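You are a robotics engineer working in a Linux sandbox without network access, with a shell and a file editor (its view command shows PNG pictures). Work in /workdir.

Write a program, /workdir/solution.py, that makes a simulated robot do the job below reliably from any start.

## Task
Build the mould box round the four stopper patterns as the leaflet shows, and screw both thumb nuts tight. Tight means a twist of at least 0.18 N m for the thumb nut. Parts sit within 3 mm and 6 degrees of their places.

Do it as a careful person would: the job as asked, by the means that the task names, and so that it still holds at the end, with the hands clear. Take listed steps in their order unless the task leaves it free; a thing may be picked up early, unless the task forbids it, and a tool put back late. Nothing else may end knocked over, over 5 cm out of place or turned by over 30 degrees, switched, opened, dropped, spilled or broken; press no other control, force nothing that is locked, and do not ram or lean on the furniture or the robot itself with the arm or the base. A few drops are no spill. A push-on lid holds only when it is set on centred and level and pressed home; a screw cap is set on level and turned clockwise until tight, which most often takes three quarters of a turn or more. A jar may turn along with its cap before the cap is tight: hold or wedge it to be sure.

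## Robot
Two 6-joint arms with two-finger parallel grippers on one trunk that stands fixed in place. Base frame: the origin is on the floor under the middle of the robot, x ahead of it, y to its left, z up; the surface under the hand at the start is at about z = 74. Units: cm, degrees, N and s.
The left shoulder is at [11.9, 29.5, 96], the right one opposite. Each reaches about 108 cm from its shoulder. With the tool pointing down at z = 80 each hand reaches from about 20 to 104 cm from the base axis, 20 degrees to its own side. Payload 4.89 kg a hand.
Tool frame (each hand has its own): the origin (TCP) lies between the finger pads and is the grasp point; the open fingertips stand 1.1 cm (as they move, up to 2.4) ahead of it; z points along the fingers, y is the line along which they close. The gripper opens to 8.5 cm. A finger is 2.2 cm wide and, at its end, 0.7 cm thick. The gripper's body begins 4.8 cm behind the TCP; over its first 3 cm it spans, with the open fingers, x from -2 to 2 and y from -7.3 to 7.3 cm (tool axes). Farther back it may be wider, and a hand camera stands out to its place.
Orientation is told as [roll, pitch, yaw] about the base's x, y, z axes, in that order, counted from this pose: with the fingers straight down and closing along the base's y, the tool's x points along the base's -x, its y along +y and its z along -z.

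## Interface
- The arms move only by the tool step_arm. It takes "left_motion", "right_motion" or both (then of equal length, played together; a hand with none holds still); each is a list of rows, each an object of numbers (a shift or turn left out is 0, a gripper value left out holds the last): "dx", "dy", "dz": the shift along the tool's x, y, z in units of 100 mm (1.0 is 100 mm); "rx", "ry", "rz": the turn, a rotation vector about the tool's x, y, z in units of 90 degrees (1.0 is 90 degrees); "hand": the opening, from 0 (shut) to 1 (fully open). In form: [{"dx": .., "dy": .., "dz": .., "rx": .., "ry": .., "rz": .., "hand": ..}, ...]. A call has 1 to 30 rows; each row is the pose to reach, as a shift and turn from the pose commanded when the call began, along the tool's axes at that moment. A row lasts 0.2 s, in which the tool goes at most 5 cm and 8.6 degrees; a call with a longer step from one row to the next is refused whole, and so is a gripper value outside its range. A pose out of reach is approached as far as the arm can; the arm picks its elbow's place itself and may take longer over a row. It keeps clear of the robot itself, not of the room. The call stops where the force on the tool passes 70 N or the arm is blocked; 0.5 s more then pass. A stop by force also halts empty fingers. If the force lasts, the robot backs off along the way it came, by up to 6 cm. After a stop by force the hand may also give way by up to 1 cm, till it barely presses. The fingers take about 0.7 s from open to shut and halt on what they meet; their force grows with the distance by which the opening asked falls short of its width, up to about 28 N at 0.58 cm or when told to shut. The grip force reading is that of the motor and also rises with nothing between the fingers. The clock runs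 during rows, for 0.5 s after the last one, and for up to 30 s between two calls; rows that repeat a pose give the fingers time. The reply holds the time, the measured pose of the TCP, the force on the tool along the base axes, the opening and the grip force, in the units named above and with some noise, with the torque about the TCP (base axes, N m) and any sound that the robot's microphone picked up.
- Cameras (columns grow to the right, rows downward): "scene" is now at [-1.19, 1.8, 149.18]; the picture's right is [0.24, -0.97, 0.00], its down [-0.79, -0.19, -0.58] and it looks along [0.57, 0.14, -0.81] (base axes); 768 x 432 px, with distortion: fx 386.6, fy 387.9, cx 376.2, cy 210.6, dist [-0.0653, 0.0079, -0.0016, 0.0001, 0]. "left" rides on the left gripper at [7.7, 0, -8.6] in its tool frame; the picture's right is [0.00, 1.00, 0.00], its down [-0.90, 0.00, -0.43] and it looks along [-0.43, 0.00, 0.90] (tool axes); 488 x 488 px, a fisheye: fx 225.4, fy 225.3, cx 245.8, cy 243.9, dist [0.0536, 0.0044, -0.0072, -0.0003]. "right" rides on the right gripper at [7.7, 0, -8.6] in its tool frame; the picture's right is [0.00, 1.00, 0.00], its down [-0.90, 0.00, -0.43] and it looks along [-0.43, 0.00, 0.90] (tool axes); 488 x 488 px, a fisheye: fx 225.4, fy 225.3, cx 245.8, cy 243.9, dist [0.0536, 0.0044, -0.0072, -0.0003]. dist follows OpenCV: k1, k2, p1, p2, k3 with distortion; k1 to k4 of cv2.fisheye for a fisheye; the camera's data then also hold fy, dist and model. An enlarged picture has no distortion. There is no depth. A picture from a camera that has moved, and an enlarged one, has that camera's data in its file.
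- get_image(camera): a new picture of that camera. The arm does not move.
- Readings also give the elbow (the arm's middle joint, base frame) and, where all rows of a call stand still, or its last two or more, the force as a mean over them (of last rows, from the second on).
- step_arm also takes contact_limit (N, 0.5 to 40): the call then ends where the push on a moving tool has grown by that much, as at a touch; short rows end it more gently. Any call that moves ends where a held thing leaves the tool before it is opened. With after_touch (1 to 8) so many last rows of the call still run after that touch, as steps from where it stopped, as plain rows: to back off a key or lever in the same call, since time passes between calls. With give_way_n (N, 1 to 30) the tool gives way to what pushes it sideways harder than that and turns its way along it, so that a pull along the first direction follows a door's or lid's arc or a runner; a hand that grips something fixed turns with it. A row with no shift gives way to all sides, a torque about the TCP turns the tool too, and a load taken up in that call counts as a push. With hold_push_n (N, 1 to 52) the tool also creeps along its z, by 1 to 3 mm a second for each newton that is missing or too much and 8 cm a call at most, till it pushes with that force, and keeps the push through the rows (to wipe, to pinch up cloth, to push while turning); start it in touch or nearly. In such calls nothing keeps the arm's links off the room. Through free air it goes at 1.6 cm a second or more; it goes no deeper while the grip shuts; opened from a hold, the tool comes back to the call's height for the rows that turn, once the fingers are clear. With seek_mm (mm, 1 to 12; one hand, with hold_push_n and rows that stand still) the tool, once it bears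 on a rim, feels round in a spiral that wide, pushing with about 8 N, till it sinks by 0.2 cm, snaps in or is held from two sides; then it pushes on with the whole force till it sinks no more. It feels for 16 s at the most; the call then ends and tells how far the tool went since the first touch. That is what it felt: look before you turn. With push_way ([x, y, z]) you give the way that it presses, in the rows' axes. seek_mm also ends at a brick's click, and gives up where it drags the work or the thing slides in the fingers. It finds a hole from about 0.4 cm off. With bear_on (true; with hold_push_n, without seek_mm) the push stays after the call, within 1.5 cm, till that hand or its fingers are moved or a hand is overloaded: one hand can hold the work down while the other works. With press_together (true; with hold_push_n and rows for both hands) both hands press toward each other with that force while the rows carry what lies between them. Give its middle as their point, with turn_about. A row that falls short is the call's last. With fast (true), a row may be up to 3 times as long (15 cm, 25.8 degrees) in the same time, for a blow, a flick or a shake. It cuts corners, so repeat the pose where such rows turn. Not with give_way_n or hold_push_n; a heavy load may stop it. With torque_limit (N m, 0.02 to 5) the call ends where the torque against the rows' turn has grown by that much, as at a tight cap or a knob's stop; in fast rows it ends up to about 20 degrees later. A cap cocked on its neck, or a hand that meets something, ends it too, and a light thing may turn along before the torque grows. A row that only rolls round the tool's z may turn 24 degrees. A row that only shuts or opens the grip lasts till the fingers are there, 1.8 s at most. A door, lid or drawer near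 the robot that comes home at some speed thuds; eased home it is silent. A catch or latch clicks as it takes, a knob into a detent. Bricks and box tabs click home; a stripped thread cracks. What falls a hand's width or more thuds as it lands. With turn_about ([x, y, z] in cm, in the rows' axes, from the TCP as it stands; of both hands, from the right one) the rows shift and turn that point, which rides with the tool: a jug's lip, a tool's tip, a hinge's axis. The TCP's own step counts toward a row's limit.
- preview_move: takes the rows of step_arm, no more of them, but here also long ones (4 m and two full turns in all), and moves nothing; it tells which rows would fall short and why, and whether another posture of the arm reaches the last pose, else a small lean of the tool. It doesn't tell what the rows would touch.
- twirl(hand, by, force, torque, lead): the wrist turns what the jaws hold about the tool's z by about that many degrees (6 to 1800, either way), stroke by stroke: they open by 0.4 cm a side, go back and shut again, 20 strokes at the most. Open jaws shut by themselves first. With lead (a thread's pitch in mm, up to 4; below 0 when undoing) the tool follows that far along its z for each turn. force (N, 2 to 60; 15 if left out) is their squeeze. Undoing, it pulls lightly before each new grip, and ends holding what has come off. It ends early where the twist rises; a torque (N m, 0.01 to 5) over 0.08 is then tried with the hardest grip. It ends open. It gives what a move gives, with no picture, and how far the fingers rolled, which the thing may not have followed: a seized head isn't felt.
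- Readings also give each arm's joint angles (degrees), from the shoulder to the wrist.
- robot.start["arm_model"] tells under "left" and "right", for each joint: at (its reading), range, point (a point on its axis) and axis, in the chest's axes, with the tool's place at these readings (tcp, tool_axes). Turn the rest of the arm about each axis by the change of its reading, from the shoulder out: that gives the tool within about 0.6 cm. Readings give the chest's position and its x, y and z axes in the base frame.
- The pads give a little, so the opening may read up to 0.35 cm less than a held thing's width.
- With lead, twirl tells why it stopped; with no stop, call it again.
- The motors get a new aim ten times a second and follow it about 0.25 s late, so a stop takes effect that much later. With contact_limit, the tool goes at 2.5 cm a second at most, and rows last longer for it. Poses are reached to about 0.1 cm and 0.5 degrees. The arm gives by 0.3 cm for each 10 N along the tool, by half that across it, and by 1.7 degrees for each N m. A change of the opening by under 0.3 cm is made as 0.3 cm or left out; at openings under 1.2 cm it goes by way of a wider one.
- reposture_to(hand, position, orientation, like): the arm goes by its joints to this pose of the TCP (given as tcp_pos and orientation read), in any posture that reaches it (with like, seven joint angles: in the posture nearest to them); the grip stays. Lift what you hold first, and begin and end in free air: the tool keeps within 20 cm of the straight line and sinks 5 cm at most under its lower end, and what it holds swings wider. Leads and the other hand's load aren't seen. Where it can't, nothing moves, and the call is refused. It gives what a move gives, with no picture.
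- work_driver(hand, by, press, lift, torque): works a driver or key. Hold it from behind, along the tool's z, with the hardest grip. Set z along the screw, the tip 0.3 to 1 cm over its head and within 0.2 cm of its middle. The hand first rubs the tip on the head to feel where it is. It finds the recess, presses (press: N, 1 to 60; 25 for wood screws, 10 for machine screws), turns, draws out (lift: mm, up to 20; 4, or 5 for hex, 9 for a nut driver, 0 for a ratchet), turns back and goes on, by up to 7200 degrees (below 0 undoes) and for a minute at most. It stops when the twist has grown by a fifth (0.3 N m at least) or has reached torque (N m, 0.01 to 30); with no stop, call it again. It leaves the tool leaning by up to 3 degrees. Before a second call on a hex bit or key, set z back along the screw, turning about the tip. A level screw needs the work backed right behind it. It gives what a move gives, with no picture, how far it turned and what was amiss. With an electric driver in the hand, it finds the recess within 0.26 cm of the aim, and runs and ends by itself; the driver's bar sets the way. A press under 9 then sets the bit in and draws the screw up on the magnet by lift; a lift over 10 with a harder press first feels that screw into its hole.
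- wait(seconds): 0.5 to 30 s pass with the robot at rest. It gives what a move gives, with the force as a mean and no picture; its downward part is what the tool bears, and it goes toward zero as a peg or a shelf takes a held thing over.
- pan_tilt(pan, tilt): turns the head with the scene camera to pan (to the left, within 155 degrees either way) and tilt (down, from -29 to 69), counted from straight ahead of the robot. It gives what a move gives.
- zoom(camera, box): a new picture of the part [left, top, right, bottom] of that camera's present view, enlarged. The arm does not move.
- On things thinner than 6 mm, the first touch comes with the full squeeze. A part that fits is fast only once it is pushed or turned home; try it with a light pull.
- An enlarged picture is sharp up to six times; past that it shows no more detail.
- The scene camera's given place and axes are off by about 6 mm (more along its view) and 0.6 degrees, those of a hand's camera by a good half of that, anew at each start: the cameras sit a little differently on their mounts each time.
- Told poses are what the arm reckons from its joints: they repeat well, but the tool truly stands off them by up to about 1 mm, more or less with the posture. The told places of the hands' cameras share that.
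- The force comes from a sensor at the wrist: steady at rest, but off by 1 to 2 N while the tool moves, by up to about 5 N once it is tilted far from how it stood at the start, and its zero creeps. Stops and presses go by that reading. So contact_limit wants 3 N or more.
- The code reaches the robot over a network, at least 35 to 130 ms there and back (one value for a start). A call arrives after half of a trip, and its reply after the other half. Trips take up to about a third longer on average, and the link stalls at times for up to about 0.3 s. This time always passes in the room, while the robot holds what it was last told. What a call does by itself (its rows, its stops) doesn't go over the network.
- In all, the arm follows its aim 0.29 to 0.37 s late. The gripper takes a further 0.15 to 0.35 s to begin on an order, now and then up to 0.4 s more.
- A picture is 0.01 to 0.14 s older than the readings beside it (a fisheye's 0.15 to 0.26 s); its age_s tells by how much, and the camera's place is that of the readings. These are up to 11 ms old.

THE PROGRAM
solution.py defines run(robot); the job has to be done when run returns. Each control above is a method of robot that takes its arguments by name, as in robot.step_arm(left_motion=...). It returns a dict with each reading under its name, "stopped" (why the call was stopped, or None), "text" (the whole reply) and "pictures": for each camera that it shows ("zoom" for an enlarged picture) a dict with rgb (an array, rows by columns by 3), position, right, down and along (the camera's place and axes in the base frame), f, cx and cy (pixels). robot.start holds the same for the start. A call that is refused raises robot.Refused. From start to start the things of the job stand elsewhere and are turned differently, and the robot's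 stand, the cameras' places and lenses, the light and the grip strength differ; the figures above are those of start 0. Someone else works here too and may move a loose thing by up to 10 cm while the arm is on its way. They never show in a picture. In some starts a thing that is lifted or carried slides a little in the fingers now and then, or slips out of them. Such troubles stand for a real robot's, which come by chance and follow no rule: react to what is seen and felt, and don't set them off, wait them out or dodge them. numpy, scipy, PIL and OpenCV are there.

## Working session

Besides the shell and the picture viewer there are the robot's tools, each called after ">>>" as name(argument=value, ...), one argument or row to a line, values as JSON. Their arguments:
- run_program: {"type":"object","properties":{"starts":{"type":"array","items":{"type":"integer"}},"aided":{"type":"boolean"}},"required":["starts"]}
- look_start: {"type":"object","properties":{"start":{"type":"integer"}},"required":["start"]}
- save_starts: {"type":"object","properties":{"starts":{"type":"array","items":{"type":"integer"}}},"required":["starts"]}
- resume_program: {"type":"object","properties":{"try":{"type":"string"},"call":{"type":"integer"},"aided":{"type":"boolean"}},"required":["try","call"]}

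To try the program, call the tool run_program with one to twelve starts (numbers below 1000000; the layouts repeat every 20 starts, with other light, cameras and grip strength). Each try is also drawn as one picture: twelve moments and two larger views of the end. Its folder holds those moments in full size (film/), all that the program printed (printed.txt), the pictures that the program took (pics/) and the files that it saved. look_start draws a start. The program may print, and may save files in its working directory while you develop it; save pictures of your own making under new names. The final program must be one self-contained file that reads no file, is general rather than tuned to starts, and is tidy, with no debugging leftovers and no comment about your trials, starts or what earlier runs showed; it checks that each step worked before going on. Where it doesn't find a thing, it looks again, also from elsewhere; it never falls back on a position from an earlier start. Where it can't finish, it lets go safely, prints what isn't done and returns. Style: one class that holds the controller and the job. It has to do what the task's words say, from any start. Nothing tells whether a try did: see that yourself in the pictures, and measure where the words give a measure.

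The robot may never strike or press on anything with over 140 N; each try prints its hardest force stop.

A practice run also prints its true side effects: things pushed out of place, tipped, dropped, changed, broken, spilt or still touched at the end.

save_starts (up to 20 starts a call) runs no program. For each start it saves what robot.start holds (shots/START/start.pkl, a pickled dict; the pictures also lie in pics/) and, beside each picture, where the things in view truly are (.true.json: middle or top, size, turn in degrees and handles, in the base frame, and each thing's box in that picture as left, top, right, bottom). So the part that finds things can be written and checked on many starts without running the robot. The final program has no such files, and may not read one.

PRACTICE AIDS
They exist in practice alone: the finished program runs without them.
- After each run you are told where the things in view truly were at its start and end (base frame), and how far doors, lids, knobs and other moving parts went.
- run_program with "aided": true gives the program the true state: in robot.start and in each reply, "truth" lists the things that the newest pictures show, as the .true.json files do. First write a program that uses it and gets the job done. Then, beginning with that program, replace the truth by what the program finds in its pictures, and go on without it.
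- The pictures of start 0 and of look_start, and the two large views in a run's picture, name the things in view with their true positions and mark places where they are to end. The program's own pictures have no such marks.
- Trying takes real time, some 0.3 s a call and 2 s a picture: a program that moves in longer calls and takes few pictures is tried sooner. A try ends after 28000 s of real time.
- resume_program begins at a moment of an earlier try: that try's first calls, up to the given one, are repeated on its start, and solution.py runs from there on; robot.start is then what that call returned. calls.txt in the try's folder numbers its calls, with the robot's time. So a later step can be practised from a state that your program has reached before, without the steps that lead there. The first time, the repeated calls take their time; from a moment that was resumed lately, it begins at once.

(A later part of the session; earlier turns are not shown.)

```bash
cd /workdir && sed -n 520,1010p src/a_core.py
```

```text
def off_table(tool, opening):
    """The tool's pose, raised as far as it takes to keep its fingertips out of the table and its body well off it."""
    tips, body = (carry(tool, points)[:, 2].min() for points in (fingertips(opening), np.vstack(HAND_BODY)))
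    return raised(tool, max(TABLE - tips, TABLE + 1.25 - body, 0))


def drawn_back(tool, distance):
    """The tool drawn off a part, as near to straight up as its fingers allow."""
    way = UP - tool[2, 1] * tool[:3, 1]
    return pose(distance * way / way[2]) @ tool


def meeting(kind, giver, taker, grip):
    """Where two slanting hands meet to pass on a flat part that the giver holds by its edges.

    Gives the giver's pose, and the taker's in the frame of the held part."""
    options = []
    for flip, roll, yaw in product((0, 180), (-45, 45), range(0, 360, 15)):
        side_up = turned(kind, (flip, 0, 0))
        pinch = side_up @ pose((min(edge_pinch(kind)[0, 3] - 4.6, 0), 0, 0)) @ pinch_pose(kind, 0)
        frame = upright(58, 0, TABLE + 28, yaw) @ pose(axes=turn((roll, 0, 0))) @ side_up
        tools = {giver: frame @ inverse(grip), taker: frame @ pinch}
        if all(tool[2, 2] < -0.5 and tool[1, 2] * SIDES[side] < -0.45 and reachable(side, tool)
               for side, tool in tools.items()):
            options.append((sum(strain(side, tool) for side, tool in tools.items()), tools[giver], pinch))
    if not options:
        raise RuntimeError(f"the hands cannot pass the {kind.name} on")
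    return min(options, key=lambda option: option[0])[1:]


def slide_spread(kind):
    """How far a part may have slid in the fingers. A dome is too small to tell its depth and tilt by."""
    return np.array((0.05, 0.1, 0.3, 1.5, 1.5, 0) if kind is DOME else (0.3, 0.2, 0.3, 5, 5, 0.5))


def threading(kind, depth):
    """The poses, in its seat's frame, by which a wall enters its two slots one end after the other."""
    half, poses = kind.half[0], []
    for inward, first, second in ((0.15, 0.45, 1.5), (0.15, -0.6, 0.45), (-0.04, -0.6, 0.45),
                                  (-0.1, -0.6, -0.3), (0, -0.9, -0.9)):
        slope = np.degrees(np.arcsin((second - first) / (2 * half)))
        poses.append(pose((inward - half, 0, depth + first), turn((0, -slope, 0))) @ pose((half, 0, 0)))
    return poses


# ---------------------------------------------------------------------- pictures

BROWN = np.array([0.19, -0.18, 0.0])    # the tone that the table is given in every view


def ramp(value, start, end):
    return np.clip((value - start) / (end - start), 0, 1)


def tones_of(rgb):
    """The logs of a picture's red over its green, of its blue over its green, and of its green."""
    red, green, blue = np.moveaxis(np.log(np.float32(rgb) + 6), 2, 0)
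    return np.array([red - green, blue - green, green])


def usual_tone(rgb):
    """The table's tone under a camera's colour cast, from a picture that looks down on it past the fingers."""
    size = len(rgb)
    return np.median(tones_of(cv2.blur(rgb, (5, 5))[size // 5:4 * size // 7, size // 4:3 * size // 4]), axis=(1, 2))


def table_tone(rgb, usual):
    """The table's tone in a picture, or None where little of the table shows."""
    tones = tones_of(cv2.blur(rgb, (5, 5))[::4, ::4])
    red, blue = tones[0] - usual[0], tones[1] - usual[1]
    brown = (np.abs(red - 0.07) < 0.19) & (np.abs(blue + 0.06) < 0.17) & (np.abs(red + blue) < 0.14) & (tones[2] > 3.7)
    return np.median(tones[:, brown], axis=1) if brown.mean() > 0.25 else None


def roughness(image):
    return np.sqrt(np.maximum(cv2.blur(image * image, (5, 5)) - cv2.blur(image, (5, 5)) ** 2, 0))


def dip(view, image):
    """How far each pixel lies below what is round it, for spots as small as the parts."""
    size = int(np.clip(4.5 * view.focal / max(view.told[2, 3] - TABLE - 8, 8), 15, 400))
    return cv2.morphologyEx(image, cv2.MORPH_BLACKHAT, np.ones((size, size), np.uint8))


def colour_score(view, colour):
    """How well each pixel has the colour, from 0 to 1, judged against the table's tone."""
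    if colour not in view.scores:
        red, blue, light = view.tones
        warmth, edge = red - blue, red - 0.32 + 0.17 * blue
        view.scores[colour] = {
            "red": lambda: ramp(red, 0.4, 0.65) * ramp(blue, -0.55, -0.35) * ramp(blue, 0.3, 0.15),
            "green": lambda: ramp(red, -0.05, -0.3) * ramp(blue, -0.05, -0.2),
            "blue": lambda: ramp(blue, 0.2, 0.36) * ramp(red, 0.1, -0.05),
            "orange": lambda: ramp(edge, -0.08, 0.02) * ramp(blue, -0.25, -0.45),
            "yellow": lambda: ramp(edge, 0.04, -0.04) * ramp(red, -0.25, -0.1) * np.maximum(
                ramp(blue, -0.45, -0.7), ramp(blue, -0.2, -0.3) * ramp(light, 0.65, 0.8)),
            "black": lambda: (ramp(np.hypot(red, blue), 0.5, 0.35)
                              * np.maximum(ramp(light, -0.45, -0.8), ramp(warmth, 0.2, 0.1) * ramp(light, 0.25, 0.05))
                              * ramp(dip(view, cv2.blur(light + 1.5 * warmth, (3, 3))), 0.3, 0.6)),
            "white": lambda: (ramp(np.hypot(red, blue), 0.24, 0.14) * ramp(light, -0.5, -0.25)),
            "table": lambda: (ramp(warmth, 0.08, 0.14) * ramp(warmth, 0.62, 0.54)
                              * ramp(np.abs(red + blue), 0.12, 0.08)
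                              * ramp(light, -0.9, -0.7) * ramp(light, 0.5, 0.4) * ramp(roughness(light), 0.13, 0.08)),
        }[colour]().astype(np.float32)
    return view.scores[colour]


def project(view, points):
    local = carry(view.sight, points)
    return view.focal * local[..., :2] / np.maximum(local[..., 2:], 1.0) + view.centre


def point_at(view, pixel, z):
    """Where a pixel's ray meets the level z."""
    camera = inverse(view.sight)
    ray = camera[:3, :3] @ np.r_[(np.asarray(pixel) - view.centre) / view.focal, 1.0]
    return camera[:3, 3] + ray * (z - camera[2, 3]) / min(ray[2], -1e-3)


def paint(mask, outlines):
    for outline in outlines:
        hull = cv2.convexHull(np.clip(outline, -2e4, 2e4).astype(np.float32))
        cv2.fillConvexPoly(mask, np.round(hull[:, 0] * 16).astype(np.int32), 1, shift=4)
    return mask


def cover(view, solids):
    """The pixels that the solids (base frame) cover, with a small rim."""
    outlines = [project(view, solid) for solid in solids if carry(view.sight, solid)[:, 2].min() > 1]
    rim = 2 * int(1.5 + view.focal / 300) + 1
    return cv2.dilate(paint(np.zeros(view.free.shape, np.uint8), outlines), np.ones((rim, rim)))


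def hide(view, solids):
    """The view with the solids masked out as well."""
    return SimpleNamespace(**{**vars(view), "free": view.free * (1 - cover(view, solids))})


def hide_nearer(view, solids, point):
    """The view with those of the solids masked out that may stand in front of a point."""
    eye = inverse(view.sight)[:3, 3]
    return hide(view, [solid for solid in solids if solid[:, 2].max() > point[2] - 0.3
                       and np.linalg.norm(solid - eye, axis=1).min() < np.linalg.norm(point - eye)])


def pick_pixels(image, pixels):
    pixels = np.asarray(pixels, np.float32)
    return cv2.remap(image, pixels[..., 0], pixels[..., 1], cv2.INTER_LINEAR)


def match(view, kind, frame, slack):
    """Slides the part's silhouette over its colour, by up to slack cm.

    Gives how well it fills the silhouette and no more (1 at best) and the shifted pose,
    or None where too little of the place shows."""
    middle = middle_of(kind, frame)
    depth = carry(view.sight, middle)[2]
    if depth < 4:
        return None
    shrink = min(1.0, min(16, 30 / slack) * depth / view.focal)
    per_cm = shrink * view.focal / depth
    outlines = [project(view, carry(frame, solid)) * shrink for solid in kind.solids]
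    rim, room = int(0.45 * per_cm + 1.5), int(slack * per_cm + 1)
    low = np.floor(np.vstack(outlines).min(0)) - rim - 1
    size = (np.ceil(np.vstack(outlines).max(0)) + rim + 2 - low).astype(int)
    if size.max() > 1500 or (low + size < 0).any() or (low > shrink * np.array(view.free.shape[::-1])).any():
        return None
    inside = paint(np.zeros(size[::-1], np.uint8), [outline - low for outline in outlines])
    around = cv2.dilate(inside, cv2.getStructuringElement(cv2.MORPH_ELLIPSE, (2 * rim + 1,) * 2)) - inside
    warp = np.array([[shrink, 0, room - low[0]], [0, shrink, room - low[1]]])
    score, free = (cv2.warpAffine(image, warp, tuple(int(n) for n in size + 2 * room))
                   for image in (colour_score(view, kind.colour), view.free))
    means, shown = [], []
    for region in (inside.astype(np.float32), around.astype(np.float32)):
        seen = cv2.matchTemplate(free, region, cv2.TM_CCORR)
        means.append(cv2.matchTemplate(score * free, region, cv2.TM_CCORR) / np.maximum(seen, 1))
        shown.append(seen / region.sum())
    if shown[0][room, room] < 0.55 or shown[1][room, room] < 0.25:
        return None
    quality = np.where((shown[0] > 0.5) & (shown[1] > 0.2), means[0] - 1.8 * means[1], -1)
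    row, column = np.unravel_index(quality.argmax(), quality.shape)
    pixel = project(view, middle) + np.array([column - room, row - room]) / shrink
    return float(quality.max()), pose(point_at(view, pixel, middle[2]) - middle) @ frame


def along_loop(loop, flat, spacing):
    """Evenly spread points of a closed line and the normals of its picture there."""
    ahead = np.roll(flat, -1, 0) - flat
    length = np.linalg.norm(ahead, axis=1) + 1e-9
    marks = np.arange(spacing / 2, min(length.sum(), 6000), spacing)
    starts = np.cumsum(length) - length
    leg = np.searchsorted(starts, marks, side="right") - 1
    share = ((marks - starts[leg]) / length[leg])[:, None]
    normal = ahead[leg][:, ::-1] * (1, -1) / length[leg, None]
    return loop[leg] * (1 - share) + np.roll(loop, -1, 0)[leg] * share, normal


def outside(outline, pixels):
    """How far the pixels lie outside the convex hull of an outline, below 0 if within."""
    corners = cv2.convexHull(outline.astype(np.float32))[:, 0]
    outward = (np.roll(corners, -1, 0) - corners)[:, ::-1] * (1, -1)
    outward /= np.linalg.norm(outward, axis=1, keepdims=True) + 1e-9
    return (pixels @ outward.T - (corners * outward).sum(1)).max(1)


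def trace(view, kind, frame, spacing=4.0):
    """The points of a part where the view shows an edge, their normals in the picture,
    and whether each lies on the silhouette (its normal then points outward)."""
    def flat(points):
        return project(view, carry(frame, points))

    found, outlines = [], [flat(solid) for solid in kind.solids]
    for solid, outline in zip(kind.solids, outlines):
        hull = cv2.convexHull(outline.astype(np.float32), returnPoints=False)[:, 0]
        points, normals = along_loop(solid[hull], outline[hull], spacing)
        keep = np.ones(len(points), bool)
        for other in outlines:
            keep &= other is outline or outside(other, flat(points) + 1.5 * normals) > 1.0
        found.append((points[keep], normals[keep], np.ones(keep.sum(), bool)))
    eye = inverse(view.sight @ frame)[2, 3]
    for mark in kind.marks:
        if eye > kind.height if mark[0, 2] > 0 else eye < 0:
            points, normals = along_loop(mark, flat(mark), spacing)
            found.append((points, normals, np.zeros(len(points), bool)))
    for far, near in (bore if eye > 0 else bore[::-1] for bore in kind.bores):
        points, normals = along_loop(far, flat(far), spacing)
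        keep = outside(flat(near), flat(points)) < -1.0
        found.append((points[keep], normals[keep], np.zeros(keep.sum(), bool)))
    points, normals, outer = (np.concatenate(column) for column in zip(*found))
    shown = pick_pixels(view.free, project(view, carry(frame, points))[None])[0] > 0.99
    return points[shown], normals[shown], outer[shown]


def find_edges(view, kind, frame, radius):
    """Looks for each traced point's edge within radius pixels along its normal.

    Gives the points, the normals, the edges' pixels and a weight (0 where there is none)."""
    points, normals, outer = trace(view, kind, frame)
    if len(points) < 4:
        return np.zeros((0, 3)), np.zeros((0, 2)), np.zeros((0, 2)), np.zeros(0)
    pixels = project(view, carry(frame, points))
    steps = np.arange(-radius - 3, radius + 3.1, 0.5)
    lines = pixels[:, None] + steps[:, None] * normals[:, None]
    tangents = normals[:, None, ::-1] * (1, -1)
    root = np.sqrt(sum(pick_pixels(view.rgb, lines + side * tangents) + 6.0 for side in (-1, 0, 1)) / 3 / view.light)
    colours = 2 * root - root.mean(2, keepdims=True)
    slope = np.linalg.norm(ndimage.gaussian_filter1d(colours, 1.5, axis=1, order=1), axis=2) * 2
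    own = pick_pixels(colour_score(view, kind.colour), lines)
    drop = np.roll(own, 5, 1) - np.roll(own, -5, 1)
    merit = np.sqrt(slope) * np.where(outer[:, None], np.clip(0.35 + drop, 0.1, 1), 1)
    merit *= np.exp(-0.5 * (steps / (0.5 + radius)) ** 2) * (np.abs(steps) <= radius)
    merit *= (slope >= np.roll(slope, 1, 1)) & (slope >= np.roll(slope, -1, 1))
    merit *= pick_pixels(view.free, lines) > 0.99
    rows, best = np.arange(len(points)), np.clip(merit.argmax(1), 1, len(steps) - 2)
    before, peak, after = (slope[rows, best + i] for i in (-1, 0, 1))
    offset = steps[best] + 0.25 * np.clip((before - after) / (before - 2 * peak + after - 1e-9), -1, 1)
    return points, normals, pixels + offset[:, None] * normals, ramp(peak, 0.012, 0.04) * (merit.max(1) > 0)


def fit(views, kind, frame, spread, search=0.25, base_axes=False):
    """Pulls a part's pose onto the edges in the views.

    spread holds how far each of its six freedoms (about its middle, in its own or the base's axes)
    may be off, search how far the edges may be. Gives the pose and the share of edges that agree,
    which is lowered where those disagree that tell how far along its x the part lies."""
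    stiffness = 1 / np.maximum(np.asarray(spread, float), 1e-4) ** 2
    centre = pose((0, 0, kind.height / 2), frame[:3, :3].T if base_axes else np.eye(3))
    total, current, support = np.zeros(6), frame, 0.0
    for share in (1.0, 0.6, 0.35, 0.2, 0.0, 0.0) if views else ():
        sightings = []
        for view in views:
            depth = max(carry(view.sight, current[:3, 3])[2], 4.0)
            radius = max(2.5, share * search * view.focal / depth)
            sightings.append((view, radius, *find_edges(view, kind, current, radius)))
        for _ in range(3):
            curvature, pull, agreed, telling = np.diag(stiffness), -stiffness * total, [], []
            for view, radius, points, normals, edges, weight in sightings:
                local = carry(view.sight @ current, points)
                miss = ((edges - project(view, carry(current, points))) * normals).sum(1)
                towards = np.c_[normals, -(normals * local[:, :2]).sum(1) / local[:, 2]]
                towards = towards * view.focal / local[:, 2:] @ (view.sight @ current @ centre)[:3, :3]
                slope = np.c_[towards, np.radians(np.cross(carry(inverse(centre), points), towards))]
                agreed.append((np.abs(miss) < 1.0 + view.focal / 1500) * (weight if kind.flat else weight > 0))
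                telling.append((towards @ centre[0, :3]) ** 2)
                weight = weight / (1 + (3 * miss / radius) ** 2) / 4
                curvature = curvature + slope.T @ (slope * weight[:, None])
                pull = pull + slope.T @ (weight * miss)
            total = total + np.linalg.solve(curvature, pull)
            current = rigid(frame @ centre @ nudge(total) @ inverse(centre))
        agreed, telling = np.concatenate(agreed), np.concatenate(telling)
        support = np.count_nonzero(agreed) / max(len(agreed), 25)
        support = min(support, (support + telling @ agreed / (telling.sum() + 1e-9)) / 2)
    return current, float(support)


def fit_along(views, kind, frame, spread, reach, **options):
    """Like fit, but a long part is also tried up to reach cm farther along either way, coarsely and then finely."""
    def merit(option):
        return option[1] - 0.06 * min(abs((inverse(frame) @ option[0])[0, 3]), 1)

    best = fit(views, kind, frame, spread, **options)
    for stride, count in ((0.5, int(reach / 0.5)), (0.15, 2)) if kind.flat and reach else ():
        start = (inverse(frame) @ best[0])[0, 3]
        for index, way in product(range(1, count + 1), (-1, 1)):
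            if best[1] < 0.85:
                trial = fit(views, kind, frame @ pose((start + way * index * stride, 0, 0)), spread, **options)
                best = max(best, trial, key=merit)
    return best


def remeasure(view, kind, frame):
    """The pose of a resting part from one view of where it was, or None if it is not there.

    A part that is hidden keeps its pose."""
    tilt = tilt_of(frame)
    if tilt < 10:
        spread = (0.5, 0.5, 0.6 * (kind is FUNNEL), 3 * (kind in WALLS), 0, 8 * bool(kind.fold))
    else:
        spread = (0.5, 0.5, 0, 0, 0, 8 * (tilt < 170 or bool(kind.fold)))
    seen, support = fit_along([view], kind, frame, spread, 1.0, search=0.35, base_axes=tilt >= 10)
    if support < 0.75:
        trial = fit([view], kind, confirm([view], kind, frame, slack=1.0)[1], spread, 0.35, base_axes=tilt >= 10)
        seen, support = max((seen, support), trial, key=lambda option: option[1])
    hit = match(view, kind, seen, 0.1)
    dev.fit(None, "part", view, kind, frame, seen, hit[0] if hit else 0, support)  # DEV
    if support > (0.55 if kind.flat else 0.4 if hit and hit[0] > 0.3 else 0.6):
        return seen
    return None if kind.flat or match(view, kind, frame, 0.1) else frame


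def fit_plate(views, frame):
    """The plate's pose and the share of its edges that agree, from a pose that may be 2 cm off."""
    best = (frame, 0.0)
    for x, y in product((0, -1.2, 1.2), repeat=2):
        if best[1] < 0.9:
            trial, _ = fit(views, PLATE, frame @ pose((x, y, 0)), (1, 1, 0.3, 0, 0, 2), search=1.0)
            best = max(best, fit(views, PLATE, trial, (0.5, 0.5, 0.3, 0, 0, 1), 0.4), key=lambda option: option[1])
    return best


def calibrate(groups, frame):
    """Finds from views of the base plate how the camera truly sits on its mount.

    Within a group of views only the wrist has rolled, so they share the arm's own small error.
    Gives the camera's correction, the plate's pose and the share of edges that agree."""
    sightings = []
    for group, views in enumerate(groups):
        for view in views:
            seen, support = fit_plate([view], frame)
            sightings += [(group, view, *find_edges(view, PLATE, seen, 2.5))] * (support > 0.75)
    if len(sightings) < 7:
        raise LookupError("the base plate could not be measured")

    def misses(guess):
        found = []
        for group, view, points, normals, edges, weight in sightings:
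            plate = pose(guess[9:].reshape(-1, 3)[group]) @ frame @ upright(*guess[6:8], 0, guess[8])
            trial = SimpleNamespace(sight=inverse(view.told @ nudge(guess[:6])), focal=view.focal, centre=view.centre)
            found.append(((edges - project(trial, carry(plate, points))) * normals).sum(1)[weight > 0.3])
        return np.concatenate(found)

    guess = np.zeros(9 + 3 * len(groups))
    for scale in (5.0, 0.4):
        guess = least_squares(lambda step: np.r_[scale * np.arcsinh(misses(step) / scale), 2 * step[:6],
                                                 15 * step[9:]], guess).x
    agreed = np.abs(misses(guess)) < 1.0
    return guess[:6], frame @ upright(*guess[6:8], 0, guess[8]), agreed.sum() / max(len(agreed), 100)


def ring_colours(views, frame):
    """How well each ring of the plate (rows) shows each pattern's colour (columns)."""
    shares = np.zeros((len(RING_X), len(PATTERNS)))
    for row, x in enumerate(RING_X):
        spots = [(view, project(view, carry(frame, circle(1.0, DECK, x)))[None]) for view in views]
        shown = sum(pick_pixels(view.free, spot).sum() for view, spot in spots)
        for column, colour in enumerate(PATTERNS):
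            shares[row, column] = sum(pick_pixels(colour_score(view, colour) * view.free, spot).sum()
                                      for view, spot in spots) / max(shown, 20)
    return shares


def read_rings(views, frame):
    """The colours of the plate's rings, along its x."""
    colours = [list(PATTERNS)[column] for column in ring_colours(views, frame).argmax(1)]
    if len(set(colours)) < len(PATTERNS):
        raise LookupError("the rings of the base plate could not be told apart")
    return colours


# ---------------------------------------------------------------------- maps of the table

CELL = 0.3
MAP_X, MAP_Y = np.arange(18, 122, CELL), np.arange(-66, 80, CELL)
MAP_ORIGIN = np.array([MAP_X[0], MAP_Y[0]])
LEVELS = np.array([0.6, 1.3, 1.95, 2.3, 2.9, 3.3, 3.7, 4.7, 5.4, 6.1, 6.4, 7.1, 7.9, 8.6, 9.8, 11, 13, 15, 17, 20,
                   23, 26, 29, 60])


def from_above(view, image, z):
    """A picture laid out on the map's cells as if all that it shows were at the level z."""
    lens = np.array([[view.focal, 0, view.centre[0]], [0, view.focal, view.centre[1]], [0, 0, 1]])
    cells = np.array([[0, CELL, MAP_X[0]], [CELL, 0, MAP_Y[0]], [0, 0, z], [0, 0, 1]])
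    warp = lens @ view.sight[:3] @ cells
    ahead = warp[2, 0] * np.arange(len(MAP_Y)) + warp[2, 1] * np.arange(len(MAP_X))[:, None] + warp[2, 2] > 1
    return ahead * cv2.warpPerspective(image, warp, (len(MAP_Y), len(MAP_X)),
                                       flags=cv2.INTER_LINEAR | cv2.WARP_INVERSE_MAP)


def colour_map(views, colour, levels, least=0.7):
    """For each cell, the share of the views (counted as at least so many) that show the colour there at the levels."""
    total, count = np.zeros((2, len(MAP_X), len(MAP_Y)), np.float32)
    for view in views:
        for z in levels:
            total += from_above(view, colour_score(view, colour) * view.free, z)
            count += from_above(view, view.free, z)
    return total / np.maximum(count, least * len(levels))


def footprint(solids, margin=0.0):
    """The map's cells under the solids (base frame)."""
    mask = paint(np.zeros((len(MAP_X), len(MAP_Y)), np.uint8),
                 [((solid[:, :2] - MAP_ORIGIN) / CELL)[:, ::-1] for solid in solids])
    size = 2 * int(round(margin / CELL)) + 1
    return cv2.dilate(mask, cv2.getStructuringElement(cv2.MORPH_ELLIPSE, (size, size))) > 0


def candidates(views, kind, count, where=None):
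    """The upright poses on the table at which the views best show a part's colour and plan."""
    levels = TABLE + kind.foot + kind.height * np.array([0.45, 0.7, 0.95])
    return best_places(colour_map(views, kind.colour, levels), kind, count, where)


def covered_map(views, z):
    """For each cell, how surely something at the level z hides the table from all the views."""
    seen = sum(from_above(view, view.free, z) for view in views) > 1.5
    return ramp(colour_map(views, "table", [z]), 0.33, 0) * seen


def best_places(evidence, kind, count, where):
    """The upright poses on the table at which a part's plan best fits a patch of a map."""
    half = int(np.hypot(*kind.half) / CELL + 5)
    best, best_yaw = np.full(evidence.shape, -1.0, np.float32), np.zeros(evidence.shape)
    for yaw in np.arange(0, 180, 2.5) if kind.fold == 180 else [0.0]:
        plan = [(solid[:, :2] / CELL + half)[:, ::-1] for solid in placed(kind, upright(0, 0, 0, yaw))]
        inside = paint(np.zeros((2 * half + 1,) * 2, np.uint8), plan)
        around = cv2.dilate(inside, np.ones((9, 9))) - cv2.dilate(inside, np.ones((3, 3)))
        response = cv2.filter2D(evidence, -1, (inside / inside.sum() - around / around.sum()).astype(np.float32))
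        best_yaw[response > best] = yaw
        best = np.maximum(best, response)
    if where is not None:
        best[~where] = -1
    found = []
    while len(found) < count and best.max() > 0.1:
        i, j = np.unravel_index(best.argmax(), best.shape)
        found.append(upright(MAP_X[i], MAP_Y[j], TABLE + kind.foot, best_yaw[i, j]))
        best[footprint(placed(kind, found[-1]), 1.0)] = -1
    return found


def confirm(views, kind, frame, slack=0.5):
    """How well the views together show the part near the pose, and the pose they agree on."""
    best, yaws = (0.0, frame), {45: range(-18, 19, 9), 90: range(-45, 45, 15), 180: (-2, -1, 0, 1, 2)}
    for yaw in yaws.get(kind.fold, [0]) if tilt_of(frame) < 10 else [0]:
        trial = frame @ upright(0, 0, 0, yaw)
        hits = sorted(filter(None, (match(view, kind, trial, slack) for view in views)), key=lambda hit: -hit[0])
        hits = hits[:int(np.ceil(0.75 * len(hits)))]
        if hits and np.mean([hit[0] for hit in hits]) > best[0]:
            place = np.median([hit[1][:3, 3] for hit in hits], axis=0)
            best = (float(np.mean([hit[0] for hit in hits])), pose(place, trial[:3, :3]))
    return best


def carve(views, known):
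    """The height of what stands on the table besides the known solids.

    A place is empty down to the lowest level through which the views see the table. What hides the
    table from a straight line up to its far edge is a leaflet that leans back, and then comes the wall."""
    height = np.full((len(MAP_X), len(MAP_Y)), 8.5, np.float32)
    bare = [np.maximum(colour_score(view, "table"), cover(view, known)) * view.free for view in views]
    for z in (6.0, 4.6, 3.2, 2.2, 1.2, 0.0):
        clear = sum(from_above(view, image, TABLE + z) for view, image in zip(views, bare))
        seen = sum(from_above(view, view.free, TABLE + z) for view in views)
        height[clear > np.clip(0.35 * seen, 0.5, 2.2)] = z
    height = ndimage.grey_opening(height, 3)
    patches, _ = ndimage.label(ndimage.binary_opening(height == 0, np.ones((7, 7))))
    table = patches == np.bincount(patches[patches > 0]).argmax()
    far, span = (table * MAP_X[:, None]).max(0), int(15 / CELL)
    straight = ndimage.grey_dilation((ndimage.morphological_gradient(far, span) < 2.5) & (far > 60), span)
    behind = MAP_X[:, None] - np.maximum(far, 60)
    height = np.where(behind > 0, np.clip(np.where(straight, 2.0 * behind + 0.6, np.maximum(2.6 * behind, 8.5)), 0, 29),
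```

```bash
cd /workdir && sed -n 1010,1420p src/a_core.py; cat dev/t58.py; cat dev/t30.py; cat dev/t52.py
```

```text
    height = np.where(behind > 0, np.clip(np.where(straight, 2.0 * behind + 0.6, np.maximum(2.6 * behind, 8.5)), 0, 29),
                      height)
    height[MAP_X > np.percentile(far[far > 0], 85) + CELL] = 60
    return height


def tops_of(height, solids):
    """A map of heights with the solids added."""
    height = height.copy()
    for solid in solids:
        height[footprint([solid]) & (height < solid[:, 2].max() - TABLE)] = solid[:, 2].max() - TABLE
    return height


def relief(height, solids):
    """For each of the LEVELS, how far each cell is from anything that rises over the level below."""
    tops = tops_of(height, solids)
    return np.array([CELL * (cv2.distanceTransform((tops <= level).astype(np.uint8), cv2.DIST_L2, 5) - 0.5)
                     for level in np.r_[0.1, LEVELS[:-1]]])


def cells_of(points):
    cells = np.round((points[:, :2] - MAP_ORIGIN) / CELL).astype(int)
    return tuple(np.clip(cells, 0, (len(MAP_X) - 1, len(MAP_Y) - 1)).T)


def clearance(ranges, points):
    """How far each point keeps off the things in a relief."""
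    rows, columns = cells_of(points)
    return np.maximum(ranges[:, rows, columns], points[:, 2] - TABLE - LEVELS[:, None]).min(0)


def facets(things, point, radius):
    """The planes round the solids near a point, and where each solid's begin. They take in what lies under it.

    The plate and the rack are set a little lower, since the fingertips may come down on them."""
    sets = []
    for kind, frame in things:
        for solid in placed(kind, raised(frame, -0.2 * (kind in (PLATE, RACK)))):
            if np.linalg.norm(solid - point, axis=1).min() < radius or kind.size > 3.5:
                planes = ConvexHull(np.vstack([solid, solid * (1, 1, 0)])).equations
                sets.append(planes[np.unique(np.round(6 * planes[:, :3]), axis=0, return_index=True)[1]])
    return np.vstack(sets), np.cumsum([0] + [len(planes) for planes in sets[:-1]])


def depth_clear(bounds, points):
    """How far the points keep off the solids within some facets, below 0 if they are inside one."""
    planes, starts = bounds
    return np.maximum.reduceat(planes[:, :3] @ points.T + planes[:, 3:], starts).min()


def drag_ways(kind, frame, bounds, ranges, unknown):
    """The level shifts that take a wall clear of everything, without running it into anything on the way."""
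    body = carry(frame, box_points(kind.corners.min(0), kind.corners.max(0), 0.55))
    flat = on_table(kind, levelled(kind, frame))
    rim = carry(flat, box_points(kind.corners.min(0), kind.corners.max(0), 1.0))
    touch = min(depth_clear(bounds, body), 0) - 0.1
    for way in circle(1, 0, count=24) @ turn((0, 0, -yaw_of(frame))):
        for length in range(1, 24):
            if depth_clear(bounds, body + length * way) < touch or (
                    length > 1 and clearance(unknown, body + length * way).min() < 0):
                break
            if clearance(ranges, rim + length * way).min() > 2.3 and length > 2:
                yield length * way
                break


def arm_clearance(ranges, side, tool, points):
    """How far the wrist and the points (tool frame) keep off the things in a relief, and the hand off the table."""
    joints, spread = posture(side, tool).joints, carry(tool, points)
    return min(clearance(ranges, spread).min(), clearance(ranges, joints).min() - 6,
               spread[points[:, 2] < -3, 2].min() - TABLE, joints[:, 2].min() - 6 - TABLE)


def best_route(ranges, side, start, goal, points):
    """The lowest route on which the points (tool frame) pass over all loose things and keep off the rest."""
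    floor = max(TABLE + 11.4 - (points @ tool[2, :3]).min() for tool in (start, goal))
    routes = []
    for lift, back in product((0, 3, 7, 12, 18), (0, 8, 20)):
        path = route(side, start, goal, max(floor, min(start[2, 3], goal[2, 3])) + lift, back)
        rooms = np.array([arm_clearance(ranges, side, tool, points) for tool in path])
        routes.append((5 * (np.maximum(2.5 - rooms, 0) ** 3).sum() + lift / 10 + back / 10, path))
        if rooms.min() > 2.0:
            break
    return min(routes, key=lambda option: option[0])[1]


def make_view(picture, tone, opening, correction):
    """A picture with its camera, its colours against the table's tone and the hand masked out."""
    told = camera_pose(picture)
    tones = tones_of(cv2.GaussianBlur(np.float32(picture["rgb"]), (0, 0), 0.9))
    tones += np.float32(BROWN - tone)[:, None, None]
    view = SimpleNamespace(told=told, sight=inverse(told @ nudge(correction)), tool=told @ inverse(MOUNT),
                           focal=picture["f"], centre=np.array([picture["cx"], picture["cy"]]) - 0.5,
                           rgb=picture["rgb"], light=np.exp(tone[2]), tones=tones, scores={},
                           free=np.pad(np.ones(np.subtract(tones.shape[1:], 4), np.float32), 2))
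    return hide(view, [carry(view.tool, solid) for solid in finger_solids(opening) + [PALM]])


def camera_pose(picture):
    left, _, right = np.linalg.svd(np.array([picture[axis] for axis in ("right", "down", "along")]).T)
    return pose(picture["position"], left @ right)


def find_parts(views, wanted, taken):
    """The loose parts that the views show outside the taken solids, the likeliest of each kind first."""
    bare = colour_map(views, "table", [TABLE])
    parts, where = [], ~footprint(taken, 0.5)
    for kind in LOOSE_KINDS:
        found = []
        for frame in candidates(views, kind, wanted[kind.name] + 6, where) if wanted[kind.name] else []:
            quality, frame = confirm(views, kind, frame)
            solids = placed(kind, frame)
            around = footprint(solids, 3.0) & ~footprint(solids, 1.0)
            quality *= 0.5 + 0.5 * ramp(bare[around].sum() / max(around.sum(), 1), 0.1, 0.45)
            if quality > 0.3:
                found.append(SimpleNamespace(kind=kind, pose=frame, quality=quality))
        found.sort(key=lambda part: -part.quality)
        for part in found[:wanted[kind.name]]:
            where &= ~footprint(placed(kind, part.pose), 0.7)
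            parts.append(part)
        for view in views:
            view.scores.pop(kind.colour, None)
    return parts


def find_rack(views, taken):
    """The rack, as a list of its kind and pose, and the walls in its slots. Both are empty if it is not seen."""
    fits = []
    for frame, yaw in product(candidates(views, RACKED, 2, ~footprint(taken, 5.0)), (0, 180)):
        frame = frame @ upright(0, 0, 0, yaw)
        near = [view for view in views if match(view, RACKED, frame, 0.1)]
        for search in (0.8, 0.3):
            frame, support = fit(near, RACKED, frame, (0.5, 0.5, 0, 0, 0, 3), search)
        fits.append((support, frame))
    support, frame = max(fits, key=lambda option: option[0], default=(0, None))
    if support < 0.5:
        return [], []
    return [(RACK, frame)], [SimpleNamespace(kind=kind, pose=frame @ pose((x, y, 0))) for kind, x, y in SLOTS]


def search_cells(views, known, height):
    """For each colour of the kit, the cells where a fallen part may lie and nothing else has its colour.

    The table's near edge is left out, since the floor beyond it looks like a wall of the box."""
    views, cells = [hide(view, known) for view in views], {}
    low = (ndimage.minimum_filter(height, 9) < 3) & ((height == 0).cumsum(0) > 5 / CELL)
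    for colour in {kind.colour for kind in LOOSE_KINDS + [LONG_WALL]}:
        shown = np.max([colour_map(views, colour, [TABLE + z], least=2) for z in (0.3, 1.5, 3, 4.5)], axis=0)
        foreign = ndimage.binary_dilation((shown > 0.6) & (height > 0), iterations=3)
        cells[colour] = low & ~foreign
        for view in views:
            view.scores.pop(colour)
    return cells


def patches(views, kind, count, where, tops):
    """The points at which the views best agree on a patch of a part's colour and size."""
    levels, reach = np.arange(0.7, 10, 1.4), min(kind.size, 4.0) / CELL
    evidence = np.array([colour_map(views, kind.colour, [TABLE + z], least=2.5) for z in levels])
    inner, outer = (ndimage.gaussian_filter(evidence, (0, width, width)) for width in (0.6 * reach, 1.8 * reach))
    borne = levels[:, None, None] < ndimage.maximum_filter(tops, int(2 * reach)) + kind.size + 0.7
    stack = (inner - outer) * borne * where
    response = stack.max(0)
    peaks = np.argwhere((response == ndimage.maximum_filter(response, int(2 * reach) + 3)) & (response > 0.02))
    return [np.array([MAP_X[i], MAP_Y[j], TABLE + levels[stack[:, i, j].argmax()]])
            for i, j in sorted(peaks, key=lambda peak: -response[tuple(peak)])[:count]]


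def triangulate(views, kind, frame, slack):
    """How well the views show the part turned as in the pose, and the pose shifted to where their rays meet."""
    curvature, qualities = 0.002 * np.eye(3), []
    pull = curvature @ middle_of(kind, frame)
    for view in views:
        hit = match(view, kind, frame, slack)
        if hit and hit[0] > 0:
            eye = inverse(view.sight)[:3, 3]
            ray = middle_of(kind, hit[1]) - eye
            across = hit[0] ** 2 * (np.eye(3) - np.outer(ray, ray) / (ray @ ray))
            curvature, pull = curvature + across, pull + across @ eye
            qualities.append(hit[0])
    shift = np.linalg.solve(curvature, pull) - middle_of(kind, frame)
    return sum(qualities) / max(len(views), 1), pose(shift) @ frame


def lying_poses(views, kind, point):
    """The poses near a point, each at another tilt, in which a part's silhouette fits the views best."""
    slack, poses = 1.2 + kind.size / 3, []
    for tilt in kind.tilts:
        level = not tilt[1] and tilt[0] in (0, 180)
        period = kind.fold if level else 180 if kind.ends_alike and tilt == (90, 0) else 360
        trials = [triangulate(views, kind, pose(point, turn((0, 0, yaw)) @ turn((*tilt, 0)))
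                              @ pose((0, 0, -kind.height / 2)), slack)
                  for yaw in np.arange(0, period or 1, min(50 / kind.size, 15))]
        best = max(range(len(trials)), key=lambda index: trials[index][0])
        poses.append(trials[best])
        if period == 360:
            poses.append(trials[(best + len(trials) // 2) % len(trials)])
    return [frame for quality, frame in sorted(poses, key=lambda option: -option[0])[:6] if quality > 0.05]


def panel_poses(view, kind):
    """The poses in which a wall's face would fill one of the smooth white patches of a view."""
    steep = np.hypot(*np.gradient(cv2.GaussianBlur(view.tones[2], (0, 0), 0.8)))
    face, poses = rectangle(kind.half[0], kind.height / 2, 0), []
    for limit in (0.008, 0.016, 0.04):
        smooth = ndimage.binary_opening((steep < limit) & (colour_score(view, "white") > 0.2), iterations=2)
        labels, _ = ndimage.label(smooth)
        for label in np.flatnonzero(np.bincount(labels[smooth]) > 500):
            patch = ndimage.binary_dilation(labels == label, iterations=2)
            corners = cv2.approxPolyN(cv2.convexHull(np.argwhere(patch)[:, ::-1].astype(np.float32)), 4)
            if patch.sum() < 0.7 * cv2.contourArea(corners) or corners.size < 8:
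                continue
            for first in (0, 1):
                rays = (np.roll(corners.reshape(4, 2), first, 0) - view.centre) / view.focal
                _, turns, places, misses = cv2.solvePnPGeneric(face, rays, np.eye(3), None, flags=cv2.SOLVEPNP_IPPE)
                for vector, place, miss in zip(turns, places, np.ravel(misses)):
                    frame = (inverse(view.sight) @ pose(place.ravel(), turn(np.degrees(vector.ravel())))
                             @ pose((0, kind.height / 2, 0), turn((90, 0, 0))))
                    poses += [frame] * int(miss * place[2, 0] < 0.5)
    return poses


def nearest_views(views, place):
    """The four nearest of the views that show a place on the table."""
    ring = circle(2, TABLE + 1, *place[:2])
    showing = [view for view in views if pick_pixels(view.free, project(view, ring)[None]).any()]
    return sorted(showing, key=lambda view: np.linalg.norm(inverse(view.sight)[:3, 3] - ring[0]))[:4]


def agreement(view, kind, frame):
    """The share of a part's edges that one view bears out."""
    points, _, edges, weight = find_edges(view, kind, frame, 2.5)
    near = np.linalg.norm(edges - project(view, carry(frame, points)), axis=1) < 1.5
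    return (near & (weight > 0)).sum() / max(len(points), 8 * kind.size + 4)


def rate(views, kind, frame, solids, reach, sway=10):
    """Fits a guess at a fallen part to the nearest views, and scores how well edges and colour agree.

    It may be off by reach along its length, and by sway in its tilt. A part is likelier to lie level.
    A dome that stands on its head has the outline of an upright one that hovers."""
    middle, spread = middle_of(kind, frame), (0.6, 0.6, 0.6, sway, sway, 10)
    near = [hide_nearer(view, solids, middle) for view in nearest_views(views, middle)]
    for search in (1.4, 0.7)[not kind.flat:]:
        frame, _ = fit(near, kind, frame, spread, search, base_axes=True)
    if heights(kind, frame).min() < TABLE + 0.3:
        frame, spread = on_table(kind, frame), (0.3, 0.3, 0.03, sway / 2, sway / 2, 5)
    frame, support = fit_along(near, kind, frame, spread, reach, base_axes=True)
    support = min(support, sorted([0, 0] + [agreement(view, kind, frame) for view in near])[-2])
    shown = [hit[0] for hit in (match(view, kind, frame, 0.05) for view in near) if hit]
    support, quality = (support, np.mean(shown)) if shown else (0.65 * support, 0)
    score = (support if kind in WALLS else 0.65 * support + 0.5 * min(quality, 0.7)) + 0.05 * (not sway)
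    if kind is DOME and tilt_of(frame) < 30:
        score -= 0.15 * ramp(min(abs(frame[2, 3] - TABLE - ground) for ground in (0, DECK)), 0.2, 0.4)
    dev.log("   rest", kind.name, middle_of(kind, frame), "tilt", tilt_of(frame), "yaw", yaw_of(frame), "q", quality, "sup", support, "score", score)  # DEV
    return SimpleNamespace(score=score, pose=frame)


def distinct(kind, finds):
    """The finds, the best first, without those that lie about where a better one does."""
    kept = []
    for find in sorted(finds, key=lambda find: -find.score):
        if all(np.linalg.norm(middle_of(kind, find.pose) - middle_of(kind, other.pose)) > 1.2 for other in kept):
            kept.append(find)
    return kept


def locate(views, kind, where, height, known, guesses):
    """Where the views may show a fallen part, the likeliest find first.

    It has to lie within the cells given, on the table or on what stands there: the known things
    (each a kind and a pose) and those of the map of heights."""
    def possible(frame, play):
        aloft = heights(kind, frame).min() - TABLE
        return (where[cells_of(middle_of(kind, frame)[None])][0]
                and -play < aloft < tops[footprint(placed(kind, frame), CELL)].max(initial=0) + play)

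    solids, tops = solids_of(known), tops_of(height, solids_of(known))
    alike = solids_of([(other, frame) for other, frame in known if other.colour == kind.colour and other is not PLATE])
    views = [hide(view, alike) for view in views]
    trials = candidates(views, kind, 2, where) if kind.flat else []
    for point in patches(views, kind, 2 if kind.flat else 5, where, tops):
        trials += lying_poses(nearest_views(views, point), kind, point)
    for view in views if kind in WALLS else ():
        trials += panel_poses(view, kind)
    trials = guesses + [frame for frame in trials if possible(frame, 3.0)]
    finds = distinct(kind, [rate(views, kind, frame, solids, 0) for frame in trials])
    angles = (0, kind.fold / 3, -kind.fold / 3) if kind.fold in (45, 90) else [0]
    for find in finds[:3]:
        finds += [rate(views, kind, find.pose @ upright(0, 0, 0, angle), solids, 3) for angle in angles]
        finds.append(rate(views, kind, levelled(kind, find.pose), solids, 3, sway=0))
    alike = [SimpleNamespace(score=9, pose=frame) for other, frame in known if other is kind]
    return distinct(kind, alike + [find for find in finds if possible(find.pose, 0.7)])[len(alike):]
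"""edge peaks against grain: true fits and decoys"""
from rv import *
rows=[]
def peaks(v,k,T):
    pts,nor,edg,w=find_edges(v,k,T,2.5)
    if len(pts)<10: return None
    near=np.abs(((edg-project(v,carry(T,pts)))*nor).sum(1))<1+v.focal/1500
    return np.where(near,w,0)
for d in sys.argv[1:]:
    R=records(d)
    for n,r in R.items():
        F=[f for f in r.get('fits',[]) if f['tag'] in('seated','part','held') and not KINDS[f['kind']].flat][:1]
        if not F: continue
        v=view(R,n,False); f=F[0]; k=KINDS[f['kind']]; v.free=np.unpackbits(f['free'])[:v.free.size].reshape(v.free.shape).astype(np.float32)
        root=np.sqrt((v.rgb+6.0)/v.light); grain=np.median(np.linalg.norm(root[2:]-root[:-2],axis=2))
        t=peaks(v,k,f['after'])
        T,s=fit([v],k,pose(inverse(v.sight)[:3,1]*(1,1,0)*-3.2)@f['after'],(.06,.06,.4,2,2,0))
        rows.append(dict(run=d,n=n,side=r['side'],tag=f['tag'],kind=k.name,grain=grain,true=t,decoy=peaks(v,k,T),dsup=s))
pickle.dump(rows,open('/tmp/t58_%s.pkl'%sys.argv[1],'wb'))
from t28 import *
ims=[]
for a in sys.argv[1:]:
    run,n,*p=a.split(':'); run='013_start'+run if '_' not in run else run; n=int(n)
    a_core.dev.verbose=bool(os.environ.get('V')); V,k,s,c,known,F=relocate(run,n)
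    print(a,[(round(f.score,2),middle_of(k,f.pose)) for f in F[:2]])
    p=eval(p[0]) if p else middle_of(k,F[0].pose)
    for v in nearest_views(V,p):
        im=(255*(v.rgb/255.)**.75*(.6+.4*v.free[...,None])).astype(np.uint8)
        if F: draw(v,k,F[0].pose,im)
        r=max(5,k.size+3); cc=crop(v,p,r,im); m=crop(v,p,r,colour_score(v,k.colour)*v.free)>.5
        cc[(m^ndimage.binary_erosion(m))]=(255,0,255); ims.append(cc)
show(ims,4,260)
from t28 import *
import re
orig=a_core.rate
for p in sorted(glob.glob('runs/01[69]_*/log.txt'))[int(sys.argv[1])::2]:
    run=p.split('/')[1]
    for l in open(p):
        m=re.match(r'located locating dome \[([\d, ]+)\] (\[.*?\]) tilt ([\d.]+) .* scores ([\d.]+)',l)
        if not m or len(eval(m[1]))>4: continue
        n=eval(m[1])[-1]; seen=[]
        def rate(*a,**k):
            f=orig(*a,**k); seen.append(f); return f
        a_core.rate=rate
        try: V,k,s,c,known,F=relocate(run,n)
        except Exception as e: print(run,n,'ERR',e); continue
        mid=np.array(eval(m[2])); near=[f for f in seen if np.linalg.norm(middle_of(k,f.pose)-mid)<1]
        best=[max([f.score for f in near if a<=tilt_of(f.pose)<b],default=0) for a,b in ((0,30),(30,150),(150,181))]
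        print(run,n,'was z%.2f t%s s%s'%(mid[2],m[3],m[4]),'now',('z%.2f t%.0f'%(middle_of(k,F[0].pose)[2],tilt_of(F[0].pose)) if F else None),np.array(best),flush=True)
```

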